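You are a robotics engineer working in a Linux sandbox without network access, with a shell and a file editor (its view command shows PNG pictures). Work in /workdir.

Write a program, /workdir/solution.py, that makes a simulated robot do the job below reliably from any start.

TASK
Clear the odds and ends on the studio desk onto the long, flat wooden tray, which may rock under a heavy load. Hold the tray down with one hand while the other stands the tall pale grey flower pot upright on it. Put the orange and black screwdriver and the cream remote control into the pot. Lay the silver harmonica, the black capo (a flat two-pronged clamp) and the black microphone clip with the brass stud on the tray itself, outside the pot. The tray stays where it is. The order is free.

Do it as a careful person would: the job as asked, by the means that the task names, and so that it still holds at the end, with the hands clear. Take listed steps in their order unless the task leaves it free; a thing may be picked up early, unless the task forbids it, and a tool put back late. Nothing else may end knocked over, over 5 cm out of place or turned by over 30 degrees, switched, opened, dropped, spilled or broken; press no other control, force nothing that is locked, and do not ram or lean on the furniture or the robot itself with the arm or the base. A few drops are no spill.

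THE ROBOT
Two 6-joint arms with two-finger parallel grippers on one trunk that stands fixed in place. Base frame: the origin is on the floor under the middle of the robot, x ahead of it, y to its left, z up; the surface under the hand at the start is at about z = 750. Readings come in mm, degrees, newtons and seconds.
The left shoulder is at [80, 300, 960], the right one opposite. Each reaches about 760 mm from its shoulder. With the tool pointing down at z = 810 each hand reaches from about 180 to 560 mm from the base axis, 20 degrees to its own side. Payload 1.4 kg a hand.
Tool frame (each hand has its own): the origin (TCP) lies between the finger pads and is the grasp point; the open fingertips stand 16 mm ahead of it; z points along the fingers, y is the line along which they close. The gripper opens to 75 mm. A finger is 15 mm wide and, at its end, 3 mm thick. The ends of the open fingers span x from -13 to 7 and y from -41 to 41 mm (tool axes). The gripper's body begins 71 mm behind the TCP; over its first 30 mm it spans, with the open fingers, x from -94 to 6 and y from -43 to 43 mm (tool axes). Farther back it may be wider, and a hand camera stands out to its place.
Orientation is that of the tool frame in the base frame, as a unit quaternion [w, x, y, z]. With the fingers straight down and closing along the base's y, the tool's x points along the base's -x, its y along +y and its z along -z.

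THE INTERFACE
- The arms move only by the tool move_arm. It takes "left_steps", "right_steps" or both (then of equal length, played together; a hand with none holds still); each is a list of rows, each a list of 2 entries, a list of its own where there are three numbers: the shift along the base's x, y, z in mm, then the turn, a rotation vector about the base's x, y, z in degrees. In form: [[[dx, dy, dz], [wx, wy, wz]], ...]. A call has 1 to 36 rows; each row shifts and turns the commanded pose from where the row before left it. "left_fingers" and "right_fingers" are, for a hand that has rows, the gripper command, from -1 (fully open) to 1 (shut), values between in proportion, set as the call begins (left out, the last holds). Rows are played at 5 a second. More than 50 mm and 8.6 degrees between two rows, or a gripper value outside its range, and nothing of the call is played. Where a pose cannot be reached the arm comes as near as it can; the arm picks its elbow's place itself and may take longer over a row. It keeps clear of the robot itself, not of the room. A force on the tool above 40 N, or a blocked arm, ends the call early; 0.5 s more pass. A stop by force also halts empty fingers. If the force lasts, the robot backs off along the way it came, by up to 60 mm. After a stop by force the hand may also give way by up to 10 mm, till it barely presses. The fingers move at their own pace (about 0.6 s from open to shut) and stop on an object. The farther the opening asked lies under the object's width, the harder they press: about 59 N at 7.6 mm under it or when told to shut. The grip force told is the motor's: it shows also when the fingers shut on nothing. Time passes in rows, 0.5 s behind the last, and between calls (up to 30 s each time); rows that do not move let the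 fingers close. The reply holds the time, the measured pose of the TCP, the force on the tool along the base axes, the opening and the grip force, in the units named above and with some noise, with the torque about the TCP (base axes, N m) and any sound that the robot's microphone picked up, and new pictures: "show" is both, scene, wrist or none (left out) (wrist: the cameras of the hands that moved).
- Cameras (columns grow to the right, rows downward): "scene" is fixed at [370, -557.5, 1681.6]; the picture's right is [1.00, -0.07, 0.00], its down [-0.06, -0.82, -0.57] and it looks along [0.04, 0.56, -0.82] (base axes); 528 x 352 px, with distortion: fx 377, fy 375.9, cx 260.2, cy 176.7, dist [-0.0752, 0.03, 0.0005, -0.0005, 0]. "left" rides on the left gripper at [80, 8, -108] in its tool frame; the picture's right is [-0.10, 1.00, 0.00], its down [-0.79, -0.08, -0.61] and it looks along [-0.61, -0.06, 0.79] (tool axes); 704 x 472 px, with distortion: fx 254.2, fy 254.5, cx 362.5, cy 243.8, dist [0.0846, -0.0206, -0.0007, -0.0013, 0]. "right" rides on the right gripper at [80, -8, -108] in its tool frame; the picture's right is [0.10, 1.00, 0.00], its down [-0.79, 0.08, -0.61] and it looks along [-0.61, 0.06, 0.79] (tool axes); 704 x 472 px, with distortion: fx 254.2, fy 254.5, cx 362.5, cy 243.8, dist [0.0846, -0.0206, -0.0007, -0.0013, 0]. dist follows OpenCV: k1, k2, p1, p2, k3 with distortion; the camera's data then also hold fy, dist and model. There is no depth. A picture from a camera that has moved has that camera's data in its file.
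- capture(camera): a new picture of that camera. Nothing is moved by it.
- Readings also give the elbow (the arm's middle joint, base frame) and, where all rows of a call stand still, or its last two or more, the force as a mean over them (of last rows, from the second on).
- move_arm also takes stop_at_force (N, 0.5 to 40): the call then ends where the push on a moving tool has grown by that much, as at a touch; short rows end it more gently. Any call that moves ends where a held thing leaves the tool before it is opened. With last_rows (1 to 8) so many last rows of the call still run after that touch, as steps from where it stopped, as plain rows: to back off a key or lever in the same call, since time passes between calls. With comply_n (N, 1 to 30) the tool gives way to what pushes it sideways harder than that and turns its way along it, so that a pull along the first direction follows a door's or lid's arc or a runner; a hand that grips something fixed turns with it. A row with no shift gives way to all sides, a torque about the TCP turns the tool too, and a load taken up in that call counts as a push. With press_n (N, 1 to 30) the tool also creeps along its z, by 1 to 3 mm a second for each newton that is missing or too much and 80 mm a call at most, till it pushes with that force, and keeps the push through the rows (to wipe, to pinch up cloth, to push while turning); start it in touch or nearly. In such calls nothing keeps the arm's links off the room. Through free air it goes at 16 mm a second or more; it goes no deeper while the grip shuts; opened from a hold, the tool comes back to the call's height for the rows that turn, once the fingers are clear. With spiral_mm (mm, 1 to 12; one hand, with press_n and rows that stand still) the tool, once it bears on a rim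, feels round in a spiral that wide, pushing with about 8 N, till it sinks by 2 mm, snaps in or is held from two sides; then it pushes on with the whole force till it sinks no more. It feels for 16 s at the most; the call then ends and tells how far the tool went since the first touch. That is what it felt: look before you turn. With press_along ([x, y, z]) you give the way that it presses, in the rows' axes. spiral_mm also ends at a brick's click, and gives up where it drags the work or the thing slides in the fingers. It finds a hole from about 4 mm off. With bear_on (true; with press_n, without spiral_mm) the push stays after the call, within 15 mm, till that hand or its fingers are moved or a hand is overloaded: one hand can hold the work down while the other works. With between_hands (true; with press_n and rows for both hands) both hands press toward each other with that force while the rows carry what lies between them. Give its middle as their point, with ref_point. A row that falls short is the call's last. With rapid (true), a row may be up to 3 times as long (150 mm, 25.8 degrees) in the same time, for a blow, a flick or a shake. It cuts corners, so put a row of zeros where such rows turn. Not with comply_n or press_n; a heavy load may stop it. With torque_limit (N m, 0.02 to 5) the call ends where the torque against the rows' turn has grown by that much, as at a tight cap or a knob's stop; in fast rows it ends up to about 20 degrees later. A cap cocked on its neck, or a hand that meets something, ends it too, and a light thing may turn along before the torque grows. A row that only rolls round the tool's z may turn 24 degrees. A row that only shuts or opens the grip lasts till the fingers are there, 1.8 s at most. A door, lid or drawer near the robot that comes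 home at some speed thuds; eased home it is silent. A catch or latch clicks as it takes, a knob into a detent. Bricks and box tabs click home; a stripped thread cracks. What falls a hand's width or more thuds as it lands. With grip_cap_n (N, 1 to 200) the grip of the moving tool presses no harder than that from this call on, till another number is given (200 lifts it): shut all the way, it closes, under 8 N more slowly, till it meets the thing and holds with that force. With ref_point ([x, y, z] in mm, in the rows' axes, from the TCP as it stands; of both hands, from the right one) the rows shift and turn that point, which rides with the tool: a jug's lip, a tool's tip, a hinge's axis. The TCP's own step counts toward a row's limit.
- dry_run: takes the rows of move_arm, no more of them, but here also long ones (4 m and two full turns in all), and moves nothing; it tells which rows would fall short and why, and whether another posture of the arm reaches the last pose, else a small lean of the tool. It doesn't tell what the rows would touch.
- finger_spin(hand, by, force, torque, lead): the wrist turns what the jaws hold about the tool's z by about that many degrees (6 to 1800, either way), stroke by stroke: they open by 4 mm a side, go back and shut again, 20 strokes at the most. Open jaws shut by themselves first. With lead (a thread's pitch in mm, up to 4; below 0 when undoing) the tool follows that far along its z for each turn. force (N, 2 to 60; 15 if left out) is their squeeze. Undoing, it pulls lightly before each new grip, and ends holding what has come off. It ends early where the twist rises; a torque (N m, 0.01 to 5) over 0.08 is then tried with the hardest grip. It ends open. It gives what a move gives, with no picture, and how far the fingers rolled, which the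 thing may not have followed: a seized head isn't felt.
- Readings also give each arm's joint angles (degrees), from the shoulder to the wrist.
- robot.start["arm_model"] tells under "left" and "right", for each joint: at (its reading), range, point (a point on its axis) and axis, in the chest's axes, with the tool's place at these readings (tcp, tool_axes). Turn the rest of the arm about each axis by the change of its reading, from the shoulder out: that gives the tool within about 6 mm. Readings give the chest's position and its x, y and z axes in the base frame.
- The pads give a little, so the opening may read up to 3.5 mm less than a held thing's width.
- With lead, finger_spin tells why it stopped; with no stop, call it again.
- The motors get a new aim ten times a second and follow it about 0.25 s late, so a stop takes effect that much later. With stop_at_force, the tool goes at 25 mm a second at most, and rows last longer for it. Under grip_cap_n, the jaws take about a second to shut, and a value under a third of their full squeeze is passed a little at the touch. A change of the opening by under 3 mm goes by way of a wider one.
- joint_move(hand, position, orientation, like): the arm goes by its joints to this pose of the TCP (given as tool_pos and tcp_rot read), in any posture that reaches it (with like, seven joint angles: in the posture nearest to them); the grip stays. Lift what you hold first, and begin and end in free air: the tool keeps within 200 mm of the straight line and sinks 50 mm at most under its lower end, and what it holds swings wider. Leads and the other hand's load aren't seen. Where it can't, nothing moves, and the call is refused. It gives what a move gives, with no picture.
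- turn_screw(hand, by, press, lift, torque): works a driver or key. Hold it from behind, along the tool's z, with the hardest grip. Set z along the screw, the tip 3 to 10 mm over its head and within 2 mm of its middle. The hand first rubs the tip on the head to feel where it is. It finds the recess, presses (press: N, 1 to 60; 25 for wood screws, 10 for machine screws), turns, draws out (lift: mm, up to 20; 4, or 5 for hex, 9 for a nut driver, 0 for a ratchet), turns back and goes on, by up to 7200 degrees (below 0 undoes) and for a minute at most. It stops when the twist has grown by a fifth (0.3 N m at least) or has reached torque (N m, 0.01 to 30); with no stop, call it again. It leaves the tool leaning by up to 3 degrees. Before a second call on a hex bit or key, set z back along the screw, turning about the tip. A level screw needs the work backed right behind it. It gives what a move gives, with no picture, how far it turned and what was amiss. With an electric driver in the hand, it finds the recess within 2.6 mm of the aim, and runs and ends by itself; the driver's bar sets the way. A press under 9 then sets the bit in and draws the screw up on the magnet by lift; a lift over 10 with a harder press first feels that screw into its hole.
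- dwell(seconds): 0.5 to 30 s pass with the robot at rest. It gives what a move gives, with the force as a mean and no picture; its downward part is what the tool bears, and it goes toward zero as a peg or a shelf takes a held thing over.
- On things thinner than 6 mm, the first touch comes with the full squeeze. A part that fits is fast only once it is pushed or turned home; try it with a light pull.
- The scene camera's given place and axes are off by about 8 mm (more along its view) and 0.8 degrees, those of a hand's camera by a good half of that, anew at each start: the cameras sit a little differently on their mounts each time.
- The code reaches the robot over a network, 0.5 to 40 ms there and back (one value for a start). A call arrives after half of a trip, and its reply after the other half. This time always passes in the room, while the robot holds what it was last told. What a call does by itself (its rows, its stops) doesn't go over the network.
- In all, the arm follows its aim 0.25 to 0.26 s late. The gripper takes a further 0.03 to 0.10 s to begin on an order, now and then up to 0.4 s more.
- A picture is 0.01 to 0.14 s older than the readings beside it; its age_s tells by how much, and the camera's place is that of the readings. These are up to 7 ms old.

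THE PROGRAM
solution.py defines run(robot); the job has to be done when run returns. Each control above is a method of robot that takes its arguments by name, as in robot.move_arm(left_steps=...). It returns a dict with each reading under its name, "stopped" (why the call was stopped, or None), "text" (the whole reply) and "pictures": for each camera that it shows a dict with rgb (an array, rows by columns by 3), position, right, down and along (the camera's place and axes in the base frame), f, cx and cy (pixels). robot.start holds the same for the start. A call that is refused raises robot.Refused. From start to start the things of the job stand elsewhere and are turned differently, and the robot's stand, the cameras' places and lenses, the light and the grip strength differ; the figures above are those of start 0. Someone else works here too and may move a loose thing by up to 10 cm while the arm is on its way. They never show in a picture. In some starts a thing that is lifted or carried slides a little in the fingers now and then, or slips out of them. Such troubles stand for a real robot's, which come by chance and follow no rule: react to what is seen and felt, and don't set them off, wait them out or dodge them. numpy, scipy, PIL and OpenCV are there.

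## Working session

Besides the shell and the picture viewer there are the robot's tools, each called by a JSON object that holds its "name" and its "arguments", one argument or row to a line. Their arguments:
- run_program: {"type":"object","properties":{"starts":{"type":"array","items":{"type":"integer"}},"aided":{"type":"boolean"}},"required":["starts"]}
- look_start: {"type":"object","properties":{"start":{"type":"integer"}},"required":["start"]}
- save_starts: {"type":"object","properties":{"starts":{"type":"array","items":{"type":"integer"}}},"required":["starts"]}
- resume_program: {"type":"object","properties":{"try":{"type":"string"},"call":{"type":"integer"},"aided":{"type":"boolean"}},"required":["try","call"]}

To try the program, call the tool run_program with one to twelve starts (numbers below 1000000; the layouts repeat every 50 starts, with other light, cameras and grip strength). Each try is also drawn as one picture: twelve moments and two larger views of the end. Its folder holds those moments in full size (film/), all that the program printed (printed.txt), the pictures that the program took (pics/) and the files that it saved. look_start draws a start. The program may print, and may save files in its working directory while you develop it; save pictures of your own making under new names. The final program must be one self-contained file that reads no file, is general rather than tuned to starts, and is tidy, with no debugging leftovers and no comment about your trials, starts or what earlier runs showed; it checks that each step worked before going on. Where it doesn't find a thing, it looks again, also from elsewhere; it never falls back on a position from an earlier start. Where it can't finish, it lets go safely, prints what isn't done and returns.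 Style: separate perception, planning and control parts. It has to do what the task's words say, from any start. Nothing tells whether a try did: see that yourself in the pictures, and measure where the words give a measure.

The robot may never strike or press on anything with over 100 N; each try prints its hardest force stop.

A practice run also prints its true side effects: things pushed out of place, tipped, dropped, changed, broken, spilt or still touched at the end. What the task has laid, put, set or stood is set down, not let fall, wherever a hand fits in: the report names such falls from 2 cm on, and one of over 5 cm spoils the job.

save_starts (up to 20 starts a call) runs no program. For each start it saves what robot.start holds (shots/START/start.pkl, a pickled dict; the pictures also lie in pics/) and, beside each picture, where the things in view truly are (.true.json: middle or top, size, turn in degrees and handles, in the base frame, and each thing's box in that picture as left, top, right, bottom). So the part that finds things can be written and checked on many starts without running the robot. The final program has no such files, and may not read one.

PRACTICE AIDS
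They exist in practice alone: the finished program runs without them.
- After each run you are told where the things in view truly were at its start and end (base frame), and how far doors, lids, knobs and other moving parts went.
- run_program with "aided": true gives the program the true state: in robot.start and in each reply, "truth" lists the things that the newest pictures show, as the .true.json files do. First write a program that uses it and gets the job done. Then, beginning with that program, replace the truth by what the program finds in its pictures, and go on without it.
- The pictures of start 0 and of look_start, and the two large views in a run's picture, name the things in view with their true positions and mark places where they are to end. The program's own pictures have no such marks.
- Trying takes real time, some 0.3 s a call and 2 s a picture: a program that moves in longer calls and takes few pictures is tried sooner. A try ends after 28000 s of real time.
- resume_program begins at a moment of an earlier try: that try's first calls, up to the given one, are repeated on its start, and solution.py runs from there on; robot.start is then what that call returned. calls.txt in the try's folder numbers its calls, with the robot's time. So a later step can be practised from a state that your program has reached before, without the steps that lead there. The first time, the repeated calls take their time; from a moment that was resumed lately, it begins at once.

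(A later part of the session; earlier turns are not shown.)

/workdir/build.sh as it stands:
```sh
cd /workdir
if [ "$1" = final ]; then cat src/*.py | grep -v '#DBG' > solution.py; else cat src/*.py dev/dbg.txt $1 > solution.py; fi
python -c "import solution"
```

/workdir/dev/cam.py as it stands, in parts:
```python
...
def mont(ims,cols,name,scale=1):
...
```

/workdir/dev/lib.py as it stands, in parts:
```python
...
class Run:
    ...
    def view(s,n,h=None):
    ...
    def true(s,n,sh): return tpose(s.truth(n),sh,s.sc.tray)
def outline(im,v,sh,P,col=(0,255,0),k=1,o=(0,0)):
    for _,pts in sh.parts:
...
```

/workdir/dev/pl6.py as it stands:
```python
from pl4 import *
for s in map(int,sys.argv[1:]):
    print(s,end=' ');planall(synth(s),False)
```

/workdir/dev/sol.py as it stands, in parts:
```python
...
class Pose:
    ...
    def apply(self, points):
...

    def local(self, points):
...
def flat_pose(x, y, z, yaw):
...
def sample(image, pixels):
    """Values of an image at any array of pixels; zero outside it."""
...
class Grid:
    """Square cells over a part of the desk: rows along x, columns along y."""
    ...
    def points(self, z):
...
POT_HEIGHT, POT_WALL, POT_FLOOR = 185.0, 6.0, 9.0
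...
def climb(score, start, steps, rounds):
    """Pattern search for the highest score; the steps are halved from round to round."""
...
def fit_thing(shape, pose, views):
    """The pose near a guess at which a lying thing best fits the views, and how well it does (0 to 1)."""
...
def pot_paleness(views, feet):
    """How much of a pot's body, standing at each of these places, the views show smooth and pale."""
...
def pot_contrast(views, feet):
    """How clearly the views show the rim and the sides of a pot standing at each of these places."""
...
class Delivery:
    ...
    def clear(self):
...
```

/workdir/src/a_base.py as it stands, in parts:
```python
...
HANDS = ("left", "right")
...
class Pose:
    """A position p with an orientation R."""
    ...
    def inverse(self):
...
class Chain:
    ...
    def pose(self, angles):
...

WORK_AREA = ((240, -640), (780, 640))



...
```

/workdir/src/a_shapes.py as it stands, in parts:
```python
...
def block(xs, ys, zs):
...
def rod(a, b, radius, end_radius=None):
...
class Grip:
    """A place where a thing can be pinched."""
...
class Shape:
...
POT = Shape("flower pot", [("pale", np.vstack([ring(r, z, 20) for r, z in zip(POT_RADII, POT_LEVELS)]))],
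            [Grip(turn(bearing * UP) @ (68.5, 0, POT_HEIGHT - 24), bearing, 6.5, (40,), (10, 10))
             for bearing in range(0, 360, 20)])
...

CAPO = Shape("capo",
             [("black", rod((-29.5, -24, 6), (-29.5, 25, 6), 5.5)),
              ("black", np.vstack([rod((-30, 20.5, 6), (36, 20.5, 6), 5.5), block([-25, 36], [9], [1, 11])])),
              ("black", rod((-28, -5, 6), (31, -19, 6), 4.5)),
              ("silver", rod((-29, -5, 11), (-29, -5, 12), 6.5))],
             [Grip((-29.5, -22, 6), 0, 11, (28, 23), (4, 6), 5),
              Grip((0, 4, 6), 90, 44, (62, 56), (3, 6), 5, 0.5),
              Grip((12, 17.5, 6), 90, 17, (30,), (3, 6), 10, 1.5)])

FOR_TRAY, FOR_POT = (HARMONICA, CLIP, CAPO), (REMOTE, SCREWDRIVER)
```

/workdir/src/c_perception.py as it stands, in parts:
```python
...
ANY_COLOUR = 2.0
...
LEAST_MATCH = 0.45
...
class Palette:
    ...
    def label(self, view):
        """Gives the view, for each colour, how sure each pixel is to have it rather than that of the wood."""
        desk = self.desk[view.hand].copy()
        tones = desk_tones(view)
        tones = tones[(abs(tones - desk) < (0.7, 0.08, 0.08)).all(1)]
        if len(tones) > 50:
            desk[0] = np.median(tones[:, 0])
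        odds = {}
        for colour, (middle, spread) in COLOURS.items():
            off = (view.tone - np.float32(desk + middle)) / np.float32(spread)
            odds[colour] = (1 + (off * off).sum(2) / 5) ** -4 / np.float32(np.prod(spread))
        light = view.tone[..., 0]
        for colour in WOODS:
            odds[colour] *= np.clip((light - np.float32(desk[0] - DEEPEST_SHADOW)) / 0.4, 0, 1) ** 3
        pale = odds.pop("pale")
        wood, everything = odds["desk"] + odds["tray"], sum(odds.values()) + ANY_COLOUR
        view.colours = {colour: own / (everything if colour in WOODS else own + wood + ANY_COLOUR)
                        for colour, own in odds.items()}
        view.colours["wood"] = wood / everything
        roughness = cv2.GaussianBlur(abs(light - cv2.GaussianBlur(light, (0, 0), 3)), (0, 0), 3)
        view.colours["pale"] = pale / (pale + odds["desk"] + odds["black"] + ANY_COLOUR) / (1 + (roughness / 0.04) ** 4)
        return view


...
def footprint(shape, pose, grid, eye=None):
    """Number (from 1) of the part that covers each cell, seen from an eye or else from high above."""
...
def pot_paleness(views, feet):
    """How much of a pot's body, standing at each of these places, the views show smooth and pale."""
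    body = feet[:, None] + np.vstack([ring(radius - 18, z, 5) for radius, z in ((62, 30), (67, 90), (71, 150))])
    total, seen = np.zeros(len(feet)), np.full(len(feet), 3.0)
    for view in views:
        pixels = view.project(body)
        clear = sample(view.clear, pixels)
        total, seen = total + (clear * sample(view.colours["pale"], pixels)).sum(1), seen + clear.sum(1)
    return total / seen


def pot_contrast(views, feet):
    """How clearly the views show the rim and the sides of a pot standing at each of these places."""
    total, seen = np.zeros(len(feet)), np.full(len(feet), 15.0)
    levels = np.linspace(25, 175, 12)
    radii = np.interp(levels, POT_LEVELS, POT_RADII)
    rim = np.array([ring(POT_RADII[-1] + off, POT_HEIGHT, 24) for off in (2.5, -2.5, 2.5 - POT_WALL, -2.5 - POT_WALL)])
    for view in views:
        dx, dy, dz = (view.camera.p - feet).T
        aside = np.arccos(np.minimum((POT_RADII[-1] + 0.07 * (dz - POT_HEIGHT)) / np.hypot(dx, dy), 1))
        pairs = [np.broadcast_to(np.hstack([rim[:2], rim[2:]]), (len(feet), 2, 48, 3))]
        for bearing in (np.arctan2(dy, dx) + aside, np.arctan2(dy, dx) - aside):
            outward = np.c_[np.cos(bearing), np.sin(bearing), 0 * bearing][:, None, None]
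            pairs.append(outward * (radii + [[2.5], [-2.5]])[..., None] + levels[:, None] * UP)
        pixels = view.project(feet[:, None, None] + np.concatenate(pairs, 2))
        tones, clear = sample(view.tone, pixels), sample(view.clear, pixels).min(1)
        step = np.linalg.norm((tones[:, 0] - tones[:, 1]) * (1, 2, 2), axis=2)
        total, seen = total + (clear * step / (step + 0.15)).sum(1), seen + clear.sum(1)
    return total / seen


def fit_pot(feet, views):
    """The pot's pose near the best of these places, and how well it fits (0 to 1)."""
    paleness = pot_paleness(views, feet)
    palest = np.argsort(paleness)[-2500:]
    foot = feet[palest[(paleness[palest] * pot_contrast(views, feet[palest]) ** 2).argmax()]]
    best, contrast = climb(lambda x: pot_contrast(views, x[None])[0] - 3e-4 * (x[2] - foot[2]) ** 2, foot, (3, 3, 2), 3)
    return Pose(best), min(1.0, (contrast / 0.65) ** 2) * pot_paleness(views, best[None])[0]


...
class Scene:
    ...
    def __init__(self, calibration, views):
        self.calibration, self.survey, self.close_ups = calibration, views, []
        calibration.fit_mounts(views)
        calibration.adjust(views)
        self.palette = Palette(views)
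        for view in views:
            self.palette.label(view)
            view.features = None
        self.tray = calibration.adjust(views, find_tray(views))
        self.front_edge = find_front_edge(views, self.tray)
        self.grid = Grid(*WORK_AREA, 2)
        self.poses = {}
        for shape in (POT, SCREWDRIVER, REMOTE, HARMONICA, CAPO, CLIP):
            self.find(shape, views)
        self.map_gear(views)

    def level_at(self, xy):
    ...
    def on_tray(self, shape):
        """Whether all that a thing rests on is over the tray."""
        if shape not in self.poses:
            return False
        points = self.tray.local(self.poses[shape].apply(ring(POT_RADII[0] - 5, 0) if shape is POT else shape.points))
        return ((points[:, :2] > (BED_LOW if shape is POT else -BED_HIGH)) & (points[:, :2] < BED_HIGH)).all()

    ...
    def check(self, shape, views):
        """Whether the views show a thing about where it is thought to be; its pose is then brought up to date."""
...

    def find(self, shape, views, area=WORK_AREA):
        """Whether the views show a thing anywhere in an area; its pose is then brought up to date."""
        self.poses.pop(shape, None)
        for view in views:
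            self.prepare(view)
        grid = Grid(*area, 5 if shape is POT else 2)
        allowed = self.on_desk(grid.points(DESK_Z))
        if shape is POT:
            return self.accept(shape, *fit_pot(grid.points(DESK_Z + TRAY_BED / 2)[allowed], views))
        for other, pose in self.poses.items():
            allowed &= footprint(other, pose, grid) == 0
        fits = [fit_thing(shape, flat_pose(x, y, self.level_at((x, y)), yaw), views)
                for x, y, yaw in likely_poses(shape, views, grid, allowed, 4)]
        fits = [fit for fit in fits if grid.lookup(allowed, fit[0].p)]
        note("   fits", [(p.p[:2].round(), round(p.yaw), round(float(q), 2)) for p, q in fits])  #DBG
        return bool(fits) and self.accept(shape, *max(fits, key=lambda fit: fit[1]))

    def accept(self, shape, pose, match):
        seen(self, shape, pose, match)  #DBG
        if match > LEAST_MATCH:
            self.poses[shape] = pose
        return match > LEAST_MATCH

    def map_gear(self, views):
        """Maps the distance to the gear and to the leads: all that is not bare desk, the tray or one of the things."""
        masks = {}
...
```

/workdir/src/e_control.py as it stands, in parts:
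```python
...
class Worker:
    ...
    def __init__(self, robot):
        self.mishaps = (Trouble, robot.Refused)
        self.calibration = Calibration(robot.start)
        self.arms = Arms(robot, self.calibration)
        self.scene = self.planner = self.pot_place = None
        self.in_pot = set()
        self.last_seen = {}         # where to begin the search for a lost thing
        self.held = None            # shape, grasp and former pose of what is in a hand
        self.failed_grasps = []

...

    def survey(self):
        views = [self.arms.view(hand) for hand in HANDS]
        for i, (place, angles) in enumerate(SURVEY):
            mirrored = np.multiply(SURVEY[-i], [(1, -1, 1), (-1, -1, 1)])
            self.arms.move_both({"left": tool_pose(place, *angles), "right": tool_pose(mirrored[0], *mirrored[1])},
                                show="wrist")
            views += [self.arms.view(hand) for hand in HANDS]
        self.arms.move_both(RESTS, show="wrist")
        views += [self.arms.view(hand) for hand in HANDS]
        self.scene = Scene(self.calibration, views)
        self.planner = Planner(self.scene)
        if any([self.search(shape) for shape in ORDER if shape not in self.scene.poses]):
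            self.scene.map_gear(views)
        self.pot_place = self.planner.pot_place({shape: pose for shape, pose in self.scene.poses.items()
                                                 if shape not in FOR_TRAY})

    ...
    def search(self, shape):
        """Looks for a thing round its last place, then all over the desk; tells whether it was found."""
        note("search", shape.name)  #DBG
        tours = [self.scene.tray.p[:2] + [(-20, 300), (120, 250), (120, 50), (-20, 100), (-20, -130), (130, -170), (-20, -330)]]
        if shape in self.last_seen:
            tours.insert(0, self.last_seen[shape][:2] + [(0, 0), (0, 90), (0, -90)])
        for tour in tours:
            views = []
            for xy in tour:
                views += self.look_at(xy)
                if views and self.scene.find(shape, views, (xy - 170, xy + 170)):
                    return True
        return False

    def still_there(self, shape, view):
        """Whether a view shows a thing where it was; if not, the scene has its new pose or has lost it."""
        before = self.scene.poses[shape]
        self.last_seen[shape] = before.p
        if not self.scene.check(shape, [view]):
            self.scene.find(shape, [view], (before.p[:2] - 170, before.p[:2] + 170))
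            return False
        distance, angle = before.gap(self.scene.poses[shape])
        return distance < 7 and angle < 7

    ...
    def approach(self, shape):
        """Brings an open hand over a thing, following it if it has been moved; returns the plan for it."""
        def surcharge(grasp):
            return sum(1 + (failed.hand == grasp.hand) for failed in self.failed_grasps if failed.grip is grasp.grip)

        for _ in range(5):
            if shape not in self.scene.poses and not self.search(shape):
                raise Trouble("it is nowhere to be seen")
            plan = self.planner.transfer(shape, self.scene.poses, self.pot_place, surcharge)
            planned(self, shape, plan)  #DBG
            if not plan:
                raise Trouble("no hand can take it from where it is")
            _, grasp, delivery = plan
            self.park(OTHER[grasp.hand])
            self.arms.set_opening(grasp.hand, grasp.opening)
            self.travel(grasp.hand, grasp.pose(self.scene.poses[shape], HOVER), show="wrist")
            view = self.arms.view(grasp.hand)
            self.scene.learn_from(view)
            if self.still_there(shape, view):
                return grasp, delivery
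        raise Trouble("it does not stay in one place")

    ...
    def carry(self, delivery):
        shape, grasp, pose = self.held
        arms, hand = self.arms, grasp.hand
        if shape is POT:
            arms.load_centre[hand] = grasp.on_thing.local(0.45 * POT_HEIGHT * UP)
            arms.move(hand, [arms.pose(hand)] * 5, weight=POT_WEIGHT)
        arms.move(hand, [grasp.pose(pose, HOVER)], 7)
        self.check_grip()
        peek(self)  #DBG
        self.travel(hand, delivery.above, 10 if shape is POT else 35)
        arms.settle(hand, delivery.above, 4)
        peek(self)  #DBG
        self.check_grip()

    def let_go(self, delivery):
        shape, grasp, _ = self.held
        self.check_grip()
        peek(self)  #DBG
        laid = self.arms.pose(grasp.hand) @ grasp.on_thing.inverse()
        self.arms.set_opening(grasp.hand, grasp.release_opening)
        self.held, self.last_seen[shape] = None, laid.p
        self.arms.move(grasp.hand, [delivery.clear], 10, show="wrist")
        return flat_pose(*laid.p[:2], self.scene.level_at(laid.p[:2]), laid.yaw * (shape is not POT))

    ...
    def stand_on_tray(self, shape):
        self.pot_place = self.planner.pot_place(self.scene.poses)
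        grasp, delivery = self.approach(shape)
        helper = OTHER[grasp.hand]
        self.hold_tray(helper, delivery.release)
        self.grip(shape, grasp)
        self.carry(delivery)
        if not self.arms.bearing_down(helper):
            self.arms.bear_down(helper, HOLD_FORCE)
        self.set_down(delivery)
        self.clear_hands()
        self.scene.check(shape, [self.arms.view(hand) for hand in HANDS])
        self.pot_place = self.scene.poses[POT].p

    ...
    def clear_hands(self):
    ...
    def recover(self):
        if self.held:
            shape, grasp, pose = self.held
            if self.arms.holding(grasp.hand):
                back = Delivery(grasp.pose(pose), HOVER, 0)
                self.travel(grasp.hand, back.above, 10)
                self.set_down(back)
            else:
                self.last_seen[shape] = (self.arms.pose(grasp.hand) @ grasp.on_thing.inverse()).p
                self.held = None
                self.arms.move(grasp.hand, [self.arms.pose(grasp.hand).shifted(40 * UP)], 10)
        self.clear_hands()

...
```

View /workdir/pics/a.png

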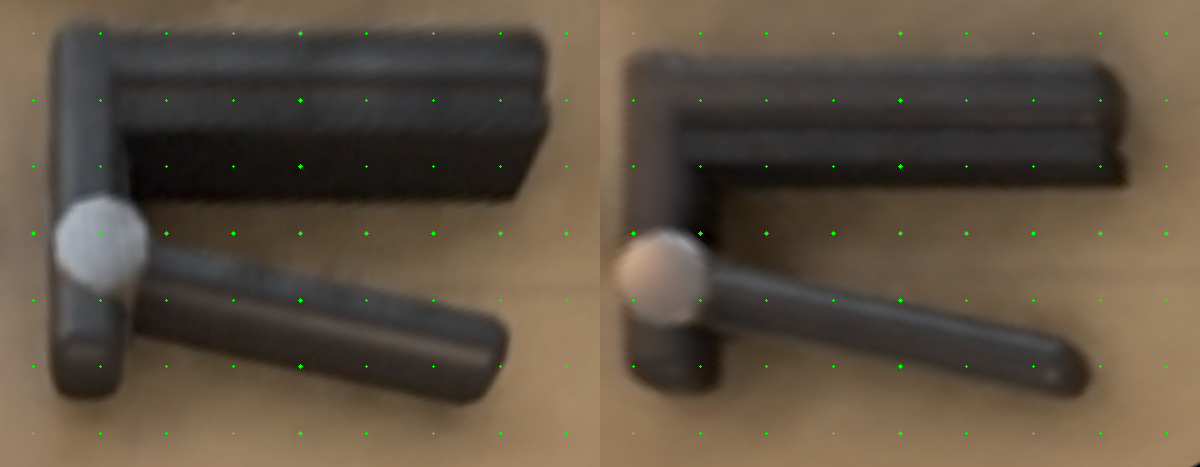

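```bash
cd /workdir && python - <<'EOF'
s=open('src/a_shapes.py').read()
i=s.index('CAPO = Shape');j=s.index('FOR_TRAY, FOR_POT')
s=s[:i]+'''CAPO = Shape("capo",
             [("black", block([-34.8, -25], [-22.5, 26], [1, 11])),
              ("black", block([-25, 36.3], [10, 26], [1, 11])),
              ("black", flat_pose(-30, -7, 0, -14).apply(block([0, 62], [-4, 4], [1, 11]))),
              ("silver", rod((-30, -7, 11), (-30, -7, 12), 6.5))],
             [Grip((-2, -18, 6), 0, 65.5, (75,), (4, 6), 5, 0.5),
              Grip((-3, 4, 6), 90, 44, (62, 56), (3, 6), 5),
              Grip((14, 18, 6), 90, 16, (30,), (3, 6), 10, 1.0)])

'''+s[j:]
open('src/a_shapes.py','w').write(s)
EOF
cd dev; cat > q4.py <<'EOF'
from lib import *
R=Run('009')
for n in (44,45,55,56,65,66):
    P=R.true(n,CAPO);Q,q=fit_thing(CAPO,P,[R.view(n)]);print(n,P.local(Q.p),round(Q.yaw-P.yaw,1),round(q,2))
P=R.true(44,POT)
for vs in ([(75,'right')],[(78,'right')],[(7,'left')],[(7,'right')],[(7,'left'),(7,'right')],[(7,'left'),(75,'right')]):
    V=[R.view(*a) for a in vs];out=[]
    for d in [(0,0),(0,50),(0,-50),(-50,0),(50,0),(-90,30),(0,100)]:
        p=P.p[:2]+d;feet=Grid(p-15,p+16,3).points(750).reshape(-1,3);c=pot_contrast(V,feet)
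        b,c=climb(lambda x: pot_contrast(V, x[None])[0] - 3e-4 * (x[2] - 750) ** 2, feet[c.argmax()], (3, 3, 2), 3)
        out.append('%.2f/%.2f'%(c,pot_paleness(V,b[None])[0]))
        if d==(0,0): out.append(str(b-P.p))
    print(vs,*out)
EOF
python q4.py | sed 's/np.float64//g'
```

```text
44 [-1.89  0.32  0.  ] 0.0 0.8
45 [-2.27  0.68  0.  ] -1.3 0.8
55 [0.65 3.4  0.  ] -0.7 0.82
56 [1.4  3.42 0.  ] 0.0 0.81
65 [-2.32  2.18  0.  ] -1.3 0.72
66 [-2.3   1.81  0.  ] -0.7 0.71
[(75, 'right')] 0.58/0.56 [-0.75  1.5   1.5 ] 0.47/0.62 0.37/0.53 0.34/0.56 0.36/0.63 0.38/0.45 0.44/0.52
[(78, 'right')] 0.61/0.42 [3.  1.5 3. ] 0.43/0.64 0.34/0.50 0.41/0.38 0.40/0.62 0.44/0.37 0.35/0.24
[(7, 'left')] 0.43/0.82 [ 8.25 -7.5   0.5 ] 0.33/0.78 0.31/0.77 0.22/0.68 0.33/0.62 0.18/0.39 0.22/0.60
[(7, 'right')] 0.15/0.56 [-12.75  -3.     0.  ] 0.05/0.21 0.09/0.29 0.18/0.48 0.06/0.21 0.19/0.45 0.29/0.00
[(7, 'left'), (7, 'right')] 0.43/0.79 [ 8.25 -7.5   0.5 ] 0.32/0.75 0.32/0.76 0.24/0.73 0.34/0.59 0.24/0.38 0.23/0.59
[(7, 'left'), (75, 'right')] 0.58/0.76 [0.   0.75 3.5 ] 0.47/0.72 0.38/0.70 0.35/0.59 0.37/0.63 0.30/0.50 0.37/0.52
```

```bash
cd /workdir && python - <<'EOF'
s=open('src/c_perception.py').read()
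s=s.replace('''        view.colours["pale"] = pale / (pale + odds["desk"] + odds["black"] + ANY_COLOUR) / (1 + (roughness / 0.04) ** 4)
''','''        view.colours["pale"] = pale / (pale + odds["desk"] + odds["black"] + ANY_COLOUR)
        view.colours["smooth"] = view.colours["pale"] / (1 + (roughness / 0.04) ** 4)
''')
s=s.replace('sample(view.colours["pale"], pixels)).sum(1), seen','sample(view.colours["smooth"], pixels)).sum(1), seen')
s=s.replace('''        total, seen = total + (clear * step / (step + 0.15)).sum(1), seen + clear.sum(1)''','''        edge = sample(view.colours["pale"], pixels[:, 1]) * step ** 2 / (step ** 2 + 0.1 ** 2)
        total, seen = total + (clear * edge).sum(1), seen + clear.sum(1)''')
s=s.replace("for off in (2.5, -2.5, 2.5 - POT_WALL, -2.5 - POT_WALL)","for off in (2.5, -2.5, -2.5 - POT_WALL, 2.5 - POT_WALL)")
open('src/c_perception.py','w').write(s)
EOF
cd dev; cat >> q4.py <<'EOF'
ims=[]
for a in [(75,'right'),(7,'left')]:
    v=R.view(*a);im=v.rgb.copy();outline(im,v,POT,P);ims+=[im,np.uint8(255*np.dstack([v.colours['pale'],v.colours['smooth'],v.colours['smooth']]))]
mont(ims,2,'a',.8)
EOF
python q4.py | sed 's/np.float64//g' | tail -6
```

```text
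[(75, 'right')] 0.69/0.56 [-1.5  1.5  2. ] 0.34/0.51 0.41/0.57 0.32/0.63 0.29/0.60 0.31/0.41 0.24/0.55
[(78, 'right')] 0.69/0.43 [ 4.5 -3.   2. ] 0.39/0.62 0.33/0.44 0.22/0.29 0.32/0.62 0.25/0.35 0.30/0.25
[(7, 'left')] 0.53/0.82 [ 8.25 -7.5   0.5 ] 0.30/0.77 0.38/0.81 0.18/0.67 0.25/0.53 0.11/0.41 0.14/0.23
[(7, 'right')] 0.17/0.57 [-11.25   4.5    0.  ] 0.03/0.21 0.04/0.27 0.22/0.49 0.05/0.25 0.21/0.46 0.15/0.00
[(7, 'left'), (7, 'right')] 0.51/0.79 [ 8.25 -7.5   0.5 ] 0.29/0.74 0.36/0.79 0.18/0.73 0.26/0.57 0.13/0.38 0.13/0.60
[(7, 'left'), (75, 'right')] 0.69/0.76 [0.  1.5 3. ] 0.30/0.67 0.34/0.70 0.21/0.52 0.25/0.68 0.24/0.47 0.22/0.50
```

View /workdir/pics/a.png

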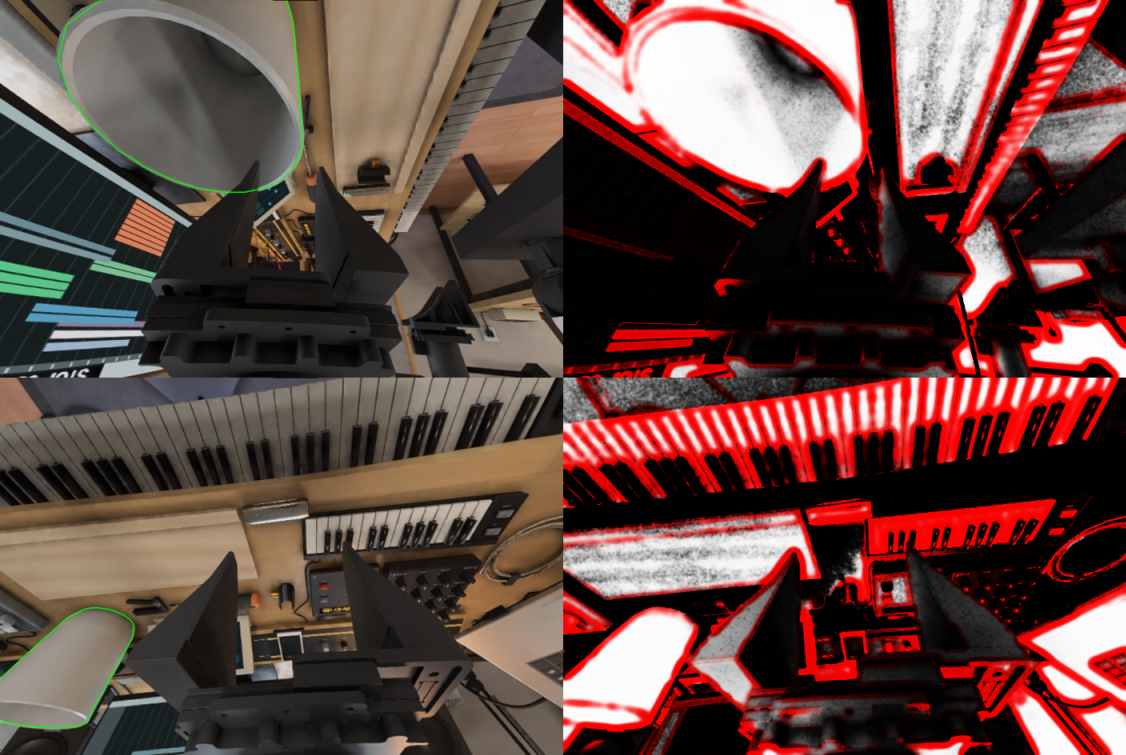

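```bash
cd /workdir && python - <<'EOF'
s=open('src/c_perception.py').read()
s=s.replace("min(1.0, (contrast / 0.65) ** 2) * pot_paleness(views, best[None])[0]","contrast * min(1.0, pot_paleness(views, best[None])[0] / 0.35)")
s=s.replace("""        self.poses = {}
""","""        self.poses = {}         # where each thing was last seen
        self.lost = set()       # things that are no longer there, or were never seen
""")
s=s.replace("""        if shape not in self.poses:
            return False""","""        if shape in self.lost or shape not in self.poses:
            return False""")
s=s.replace("""        self.poses.pop(shape, None)
""","")
s=s.replace("""        for other, pose in self.poses.items():
            allowed &= footprint(other, pose, grid) == 0
""","""        for other in self.poses.keys() - self.lost - {shape}:
            allowed &= footprint(other, self.poses[other], grid) == 0
""")
s=s.replace("""        return bool(fits) and self.accept(shape, *max(fits, key=lambda fit: fit[1]))""","""        return self.accept(shape, *max(fits, key=lambda fit: fit[1], default=(Pose(), 0)))""")
s=s.replace("""            self.poses[shape] = pose
        return match > LEAST_MATCH""","""            self.poses[shape] = pose
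            self.lost.discard(shape)
        else:
            self.lost.add(shape)
        return shape not in self.lost""")
s=s.replace("def find(self, shape, views, area=WORK_AREA)","def find(self, shape, views, area=REACH_AREA)")
s=s.replace("""        grid = Grid(*area, 5 if shape is POT else 2)""","""        grid = Grid(*np.clip(area, *REACH_AREA), 5 if shape is POT else 2)""")
open('src/c_perception.py','w').write(s)
s=open('src/a_base.py').read()
s=s.replace("WORK_AREA = ((240, -640), (780, 640))\n\n","WORK_AREA = ((240, -640), (780, 640))\nREACH_AREA = ((240, -590), (780, 560))\n")
open('src/a_base.py','w').write(s)
s=open('src/e_control.py').read()
s=s.replace("""        self.last_seen = {}         # where to begin the search for a lost thing
""","")
s=s.replace("if shape not in self.scene.poses])","if shape in self.scene.lost])")
s=s.replace("""        if shape in self.last_seen:
            tours.insert(0, self.last_seen[shape][:2]""","""        if shape is POT:
            self.clear_hands()
            return self.scene.find(shape, self.overview())
        if shape in self.scene.poses:
            tours.insert(0, self.scene.poses[shape].p[:2]""")
s=s.replace("""        self.last_seen[shape] = before.p
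""","")
s=s.replace("if shape not in self.scene.poses and not self.search(shape)","if shape in self.scene.lost and not self.search(shape)")
s=s.replace("self.held, self.last_seen[shape] = None, laid.p","self.held = None")
s=s.replace("""                self.last_seen[shape] = (self.arms.pose(grasp.hand) @ grasp.on_thing.inverse()).p
""","""                under = (self.arms.pose(grasp.hand) @ grasp.on_thing.inverse()).p[:2]
                self.scene.poses[shape] = flat_pose(*under, self.scene.level_at(under), pose.yaw)
                self.scene.lost.add(shape)
""")
s=s.replace("""    def survey(self):
""","""    def overview(self):
        \"\"\"Views of the whole desk, from well above all that stands on it.\"\"\"
""")
s=s.replace("""        views += [self.arms.view(hand) for hand in HANDS]
        self.scene =""","""        return views + [self.arms.view(hand) for hand in HANDS]

    def survey(self):
        views = self.overview()
        self.scene =""")
s=s.replace("""        self.clear_hands()
        self.scene.check(shape, [self.arms.view(hand) for hand in HANDS])
""","""        close_up = self.arms.view(grasp.hand)
        self.clear_hands()
        self.scene.check(shape, [close_up] + [self.arms.view(hand) for hand in HANDS])
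""")
open('src/e_control.py','w').write(s)
EOF
cat > n.sh <<'EOF'
# usage: n.sh run [from-pattern] [to-pattern]
cut -c1-200 /workdir/runs/$1*/notes.txt | sed 's/ \+/ /g; s/\[ /[/g; s/np.float64//g' | awk '/^ err/{printf "%s", $0; next}{printf "\n%s", $0}' | sed -n "/${2:-PLAN}/,/${3:-NEVER}/p"
EOF
sh build.sh; cd dev; timeout 500 python pl6.py 0 4 3 12 21 2>&1 | tail
```

```text
0 4 3   remote c c23.2 (g4.2 d16.6) r grip0 op54 z[ 0.01 -0.17 -0.98] x[-0.05  0.98 -0.17] -> [110.  15. 108.] gap 56 z[ 0.77  0.   -0.64] routes 12 20 15 t0.2+0.2
12 21 
```

{"name": "run_program", "arguments": {
  "starts": [0],
  "aided": true
}}

```text
start 0: the program crashed; ended at 166 s after 63 calls; force stops 0; side effects: key tray is still touched; picture: runs/011_start0/film.png
truly, at the start (base frame, mm): capo middle [524.0, -48.0, 756.0], turned -90.0 degrees; keyboard tray middle [400.0, -10.0, 757.0], turned -90.0 degrees; flower pot middle [570.0, -170.0, 843.0], turned -90.0 degrees; cross screwdriver middle [530.0, 100.0, 765.0], turned -90.0 degrees; remote control middle [351.0, -301.0, 755.0], turned -3.0 degrees; harmonica middle [335.0, 269.0, 760.0], turned -90.0 degrees; microphone clip middle [528.0, 252.0, 765.0], turned -96.0 degrees; stop key middle [421.0, -323.0, 779.0], slid to -0.0 (shut 0.0, open 3.0); play key middle [421.0, -351.0, 779.0], slid to -0.0 (shut 0.0, open 3.0); fifth c mini keyboard key middle [381.0, 320.0, 767.0], turned to -0.0 degrees (shut 0.0, open 3.0); fourth a sharp mini keyboard key middle [398.0, 347.0, 773.0], turned to -0.0 degrees (shut 0.0, open 3.0); fourth b mini keyboard key middle [379.0, 338.0, 767.0], turned to -0.0 degrees (shut 0.0, open 3.0); fourth g sharp mini keyboard key middle [399.0, 365.0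, 773.0], turned to -0.0 degrees (shut 0.0, open 3.0); solo key middle [472.0, -323.0, 779.0], slid to -0.0 (shut 0.0, open 3.0); fourth a mini keyboard key middle [376.0, 357.0, 767.0], turned to -0.0 degrees (shut 0.0, open 3.0); record key middle [421.0, -379.0, 779.0], slid to -0.0 (shut 0.0, open 3.0)
truly, at the end (base frame, mm): capo middle [403.0, -171.0, 764.0], turned -88.0 degrees; keyboard tray middle [400.0, -10.0, 757.0], turned -90.0 degrees; flower pot middle [571.0, -170.0, 843.0], turned -91.0 degrees; cross screwdriver middle [530.0, 100.0, 765.0], turned -90.0 degrees; remote control middle [351.0, -301.0, 755.0], turned -3.0 degrees; harmonica middle [410.0, 170.0, 768.0], turned 0.0 degrees; microphone clip middle [397.0, 101.0, 773.0], turned -96.0 degrees; stage piano tray middle [429.0, 50.0, 649.0], slid to 0.0 (shut 0.0, open 160.0); tablet stand middle [611.0, 45.0, 784.0], turned -90.0 degrees; tablet middle [630.0, 45.0, 809.0], turned -90.0 degrees; mini keyboard lead middle [540.0, 301.0, 753.0]; fourth f sharp piano key middle [306.0, 26.0, 682.0], turned to -0.0 degrees (shut 0.0, open 4.0); third d sharp piano key middle [306.0, 238.0, 682.0], turned to -0.0 degrees (shut 0.0, open 4.0); fifth c mini keyboard key middle [381.0, 320.0, 767.0], turned to -0.0 degrees (shut 0.0, open 3.0); fourth g sharp piano key middle [306.0, 3.0, 682.0], turned to -0.0 degrees (shut 0.0, open 4.0); third b piano key middle [264.0, 131.0, 669.0], turned to -0.0 degrees (shut 0.0, open 4.0)
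truly, parts that move: stop key slides from 0 (shut) to 3 (open) mm: -0 at the start, -0 to -0 on the way, -0 at the end; play key slides from 0 (shut) to 3 (open) mm: -0 at the start, -0 to -0 on the way, -0 at the end; fifth c mini keyboard key turns from 0 (shut) to 3 (open) degrees: -0 at the start, -0 to -0 on the way, -0 at the end; fourth a sharp mini keyboard key turns from 0 (shut) to 3 (open) degrees: -0 at the start, -0 to -0 on the way, -0 at the end; fourth b mini keyboard key turns from 0 (shut) to 3 (open) degrees: -0 at the start, -0 to -0 on the way, -0 at the end; fourth g sharp mini keyboard key turns from 0 (shut) to 3 (open) degrees: -0 at the start, -0 to -0 on the way, -0 at the end; solo key slides from 0 (shut) to 3 (open) mm: -0 at the start, -0 to -0 on the way, -0 at the end; fourth a mini keyboard key turns from 0 (shut) to 3 (open) degrees: -0 at the start, -0 to -0 on the way, -0 at the end
Traceback (most recent call last):
  File "solution.py", line 1727, in run
    worker.work()
    ~~~~~~~~~~~^^
  File "solution.py", line 1715, in work
    step(shape)
    ~~~~^^^^^^^
  File "solution.py", line 1661, in stand_on_tray
    self.hold_tray(helper, delivery.release)
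    ~~~~~~~~~~~~~~^^^^^^^^^^^^^^^^^^^^^^^^^^
  File "solution.py", line 1648, in hold_tray
    self.arms.bear_down(hand, HOLD_FORCE)
    ~~~~~~~~~~~~~~~~~~~^^^^^^^^^^^^^^^^^^
  File "solution.py", line 1466, in bear_down
    self.play({hand: [self.STILL] * 5}, press_n=force, press_along=[0, 0, -1], bear_on=True)
    ~~~~~~~~~^^^^^^^^^^^^^^^^^^^^^^^^^^^^^^^^^^^^^^^^^^^^^^^^^^^^^^^^^^^^^^^^^^^^^^^^^^^^^^^
  File "solution.py", line 1429, in play
    log(self, rows, options)  #DBG
    ~~~^^^^^^^^^^^^^^^^^^^^^
  File "solution.py", line 1747, in log
    note(f"  #{len(LOG)} t{L['time_s']:.0f} {h[0]} n{len(rows[h])}", {k[-7:]: np.round(v, 2).tolist() for k, v in options.items()} or "", P.p, "F", L.get(h + "_mean force") or L[h + "_ft_force"], "w", L[h + "_width"], L[h + "_grasp_force"], "pic" if L.get("pictures") else "", (L["stopped"] or "")[:110], *[f"{k}={v}" for k, v in L.items() if "sound" in k or "heard" in k or "pressing" in k])
                                                                              ~~~~~~~~^^^^^^
numpy._core._exceptions._UFuncOutputCastingError: Cannot cast ufunc 'multiply' output from dtype('float64') to dtype('bool') with casting rule 'same_kind'
```

```bash
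cd /workdir && sed -i 's/np.round(v, 2).tolist() for k, v in options/np.round(np.array(v, float), 2).tolist() for k, v in options/' dev/dbg.txt && sh build.sh && sh n.sh 011 "PLAN capo"
```

```text
PLAN capo c7.0 right grip0 op75 [498. -56.7 766. ] z [0.64, -0.01, -0.77] -> [160. -1. 8.] [369.5 -174.4 774. ] [0.64, -0.01, -0.77]
 #40 t116 l n14 [281.5 290.2 965. ] F [2.9, -0.8, 1.0] w 62.8 0.1  err [1.5 0.2 5. ] 0.8
 #41 t117 l n5 {'fingers': -1.0} [281.2 290.1 965. ] F [1.66, -0.78, 0.64] w 74.8 0.0 
 #42 t123 r n22 [497.9 -54.9 821.6] F [-5.59, -3.29, 1.23] w 74.9 0.0 pic  err [-0.1 1.8 0.6] 0.4
 seen capo [523.5 -59.2 750. ] -92 q0.68 off [1.2 -0.7 0. ] 0 tilt 0 @ 42
 #43 t125 r n2 [500.2 -54.4 807.6] F [-0.18, 0.58, 2.17] w 74.9 0.0 pic  err [1. 2. 1.6] 0.6
 seen capo [525.8 -58.5 750. ] -93 q0.66 off [3.4 0. 0. ] -2 tilt 0 @ 43
 #44 t126 r n1 [500.5 -55.4 800.7] F [-7.0, -4.6, 1.6] w 74.8 0.1  err [-0.9 -0.3 -1.4] 0.3
 #45 t127 r n4 [501. -55.7 777.3] F [-1.1, 0.1, 2.6] w 74.9 0.0  err [-0.5 -0.6 -0.7] 0.6
 #46 t128 r n4 [502.5 -55.8 768.7] F [-1.1, 1.2, 4.9] w 74.8 0.0  err [1. -0.7 3.7] 0.2
 #47 t130 r n5 {'fingers': 1.0} [503.6 -55. 768.7] F [-0.9, 0.35, 3.58] w 67.0 58.8 
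 #48 t132 r n8 [496.3 -57.4 811.2] F [3.1, 1.8, -3.2] w 67.0 59.3  err [-5.1 -2.3 -9.8] 1.5
 #49 t134 r n1 [496.6 -57.8 811.3] F [0.22, -0.36, -2.47] w 67.0 59.1 pic 
 peek true-model [-4.5 -2.9 -4.7] yaw 1 tilt 2 2 foot 789.0 795 @ 49
 #50 t136 r n11 [371. -175. 824.7] F [1.9, 2.5, -3.2] w 67.0 59.2  err [1.4 -0.6 3.6] 0.3
 #51 t138 r n1 [371. -175.1 824.5] F [1.95, 2.4, -2.0] w 67.0 59.1 pic 
 peek true-model [-5.5 -0.1 -3.6] yaw 2 tilt 0 0 foot 805.0 809 @ 51
 #52 t139 r n6 [368.7 -173.2 788.2] F [1.0, -0.5, 2.5] w 67.0 59.0  err [-0.8 1.2 -0.8] 0.2
 #53 t141 r n7 [376.6 -173.8 775.7] F [-2.3, 0.0, 7.1] w 67.0 59.3  err [7.1 0.5 6.7] 1.9
 #54 t142 r n1 [376.8 -174. 775.8] F [-1.85, 0.51, 6.05] w 67.0 59.2 pic 
 peek true-model [-3.6 -1.5 -1.5] yaw 2 tilt 2 2 foot 758.0 761 @ 54
 #55 t144 r n5 {'fingers': -1.0} [377.3 -173.4 776.5] F [-0.61, -0.02, 1.3] w 74.8 0.0 
 #56 t147 r n6 [365.5 -175.5 822.7] F [-0.02, -0.57, -3.27] w 74.8 0.2 pic  err [-4. -1.1 -6.3] 1.1
 seen capo [398.7 -175.4 758. ] -90 q0.74 off [0.8 2.6 0. ] 0 tilt 0 @ 56
 pot place 30.0 32 [0, 10, 1]
PLAN flower pot c0.3 right grip9 op40 [497.2 -184.9 921.2] z [0.0, 0.34, -0.94] -> [30. 13. 8.] [343.1 -50.8 926.2] [0.0, 0.34, -0.94]
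 #57 t149 r n5 {'fingers': -0.07} [364.9 -175.3 822.9] F [0.24, -0.15, -2.8] w 40.0 0.1 
 #58 t154 r n18 [497.6 -184.8 977.3] F [-5.15, -0.45, -1.92] w 40.0 0.0 pic  err [0.4 0.2 1.1] 0.5
 seen flower pot [566.5 -183. 750.5] 0 q0.68 off [0.7 -1.2 0.5] -87 tilt 0 @ 58
 #59 t157 l n5 {'fingers': 0.57} [279.7 290. 965.1] F [2.25, -0.25, 0.52] w 16.2 0.1 
 #60 t161 l n15 [458.3 115.2 829.1] F [-7.5, 3.5, 0.8] w 16.2 0.0  err [-0. -1.2 -0.2] 0.6
 #61 t162 l n6 [460.4 116.2 787.5] F [-1.9, 0.3, 1.5] w 16.2 0.0  err [2.1 -0.2 1.2] 0.2
 #62 t164 l n7 [460. 115.3 776.2] F [5.8, -3.1, 5.5] w 16.2 0.1  err [1.7 -1. 6.9] 0.5
True)
 ~~~~~~~~~^^^^^^^^^^^^^^^^^^^^^^^^^^^^^^^^^^^^^^^^^^^^^^^^^^^^^^^^^^^^^^^^^^^^^^^^^^^^^^^
 File "solution.py", line 1429, in play
 log(self, rows, options) #DBG
 ~~~^^^^^^^^^^^^^^^^^^^^^
 File "solution.py", line 1747, in log
 note(f" #{len(LOG)} t{L['time_s']:.0f} {h[0]} n{len(rows[h])}", {k[-7:]: np.round(v, 2).tolist() for k, v in options.items()} or "", P.p, "F", L.get(h + "_mean force") or L[h + "_ft_force"], "w",
 ~~~~~~~~^^^^^^
 return _wrapfunc(a, 'round', decimals=decimals, out=out)
 return _wrapit(obj, method, *args, **kwds)
 result = getattr(arr, method)(*args, **kwds)
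numpy._core._exceptions._UFuncOutputCastingError: Cannot cast ufunc 'multiply' output from dtype('float64') to dtype('bool') with casting rule 'same_kind'
 cpu 43
```

{"name": "run_program", "arguments": {
  "starts": [0],
  "aided": true
}}

```text
start 0: the program ran to its end; ended at 318 s after 135 calls; force stops 0; side effects: none; picture: runs/012_start0/film.png
truly, at the start (base frame, mm): capo middle [524.0, -48.0, 756.0], turned -90.0 degrees; keyboard tray middle [400.0, -10.0, 757.0], turned -90.0 degrees; flower pot middle [570.0, -170.0, 843.0], turned -90.0 degrees; cross screwdriver middle [530.0, 100.0, 765.0], turned -90.0 degrees; remote control middle [351.0, -301.0, 755.0], turned -3.0 degrees; harmonica middle [335.0, 269.0, 760.0], turned -90.0 degrees; microphone clip middle [528.0, 252.0, 765.0], turned -96.0 degrees; stop key middle [421.0, -323.0, 779.0], slid to -0.0 (shut 0.0, open 3.0); play key middle [421.0, -351.0, 779.0], slid to -0.0 (shut 0.0, open 3.0); fifth c mini keyboard key middle [381.0, 320.0, 767.0], turned to -0.0 degrees (shut 0.0, open 3.0); fourth a sharp mini keyboard key middle [398.0, 347.0, 773.0], turned to -0.0 degrees (shut 0.0, open 3.0); fourth b mini keyboard key middle [379.0, 338.0, 767.0], turned to -0.0 degrees (shut 0.0, open 3.0); fourth g sharp mini keyboard key middle [399.0, 365.0, 773.0], turned to -0.0 degrees (shut 0.0, open 3.0); solo key middle [472.0, -323.0, 779.0], slid to -0.0 (shut 0.0, open 3.0); fourth a mini keyboard key middle [376.0, 357.0, 767.0], turned to -0.0 degrees (shut 0.0, open 3.0); record key middle [421.0, -379.0, 779.0], slid to -0.0 (shut 0.0, open 3.0)
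truly, at the end (base frame, mm): capo middle [403.0, -169.0, 764.0], turned -87.0 degrees; keyboard tray middle [400.0, -10.0, 757.0], turned -90.0 degrees; flower pot middle [402.0, -43.0, 851.0], turned -91.0 degrees; cross screwdriver middle [402.0, -38.0, 863.0], turned -174.0 degrees; remote control middle [405.0, -43.0, 791.0], turned -91.0 degrees; harmonica middle [412.0, 170.0, 768.0], turned -1.0 degrees; microphone clip middle [397.0, 101.0, 773.0], turned -97.0 degrees; fifth c mini keyboard key middle [381.0, 320.0, 767.0], turned to -0.0 degrees (shut 0.0, open 3.0); stop key middle [421.0, -323.0, 779.0], slid to -0.0 (shut 0.0, open 3.0); fourth b mini keyboard key middle [379.0, 338.0, 767.0], turned to -0.0 degrees (shut 0.0, open 3.0); fourth a mini keyboard key middle [376.0, 357.0, 767.0], turned to -0.0 degrees (shut 0.0, open 3.0); play key middle [421.0, -351.0, 779.0], slid to -0.0 (shut 0.0, open 3.0); fourth a sharp mini keyboard key middle [398.0, 347.0, 773.0], turned to -0.0 degrees (shut 0.0, open 3.0); fourth g mini keyboard key middle [376.0, 375.0, 767.0], turned to -0.0 degrees (shut 0.0, open 3.0); fourth g sharp mini keyboard key middle [399.0, 365.0, 773.0], turned to -0.0 degrees (shut 0.0, open 3.0); record key middle [421.0, -379.0, 779.0], slid to -0.0 (shut 0.0, open 3.0)
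truly, parts that move: stop key slides from 0 (shut) to 3 (open) mm: -0 at the start, -0 to -0 on the way, -0 at the end; play key slides from 0 (shut) to 3 (open) mm: -0 at the start, -0 to -0 on the way, -0 at the end; fifth c mini keyboard key turns from 0 (shut) to 3 (open) degrees: -0 at the start, -0 to -0 on the way, -0 at the end; fourth a sharp mini keyboard key turns from 0 (shut) to 3 (open) degrees: -0 at the start, -0 to -0 on the way, -0 at the end; fourth b mini keyboard key turns from 0 (shut) to 3 (open) degrees: -0 at the start, -0 to -0 on the way, -0 at the end; fourth g sharp mini keyboard key turns from 0 (shut) to 3 (open) degrees: -0 at the start, -0 to -0 on the way, -0 at the end; solo key slides from 0 (shut) to 3 (open) mm: -0 at the start, -0 to -0 on the way, -0 at the end; fourth a mini keyboard key turns from 0 (shut) to 3 (open) degrees: -0 at the start, -0 to -0 on the way, -0 at the end
```

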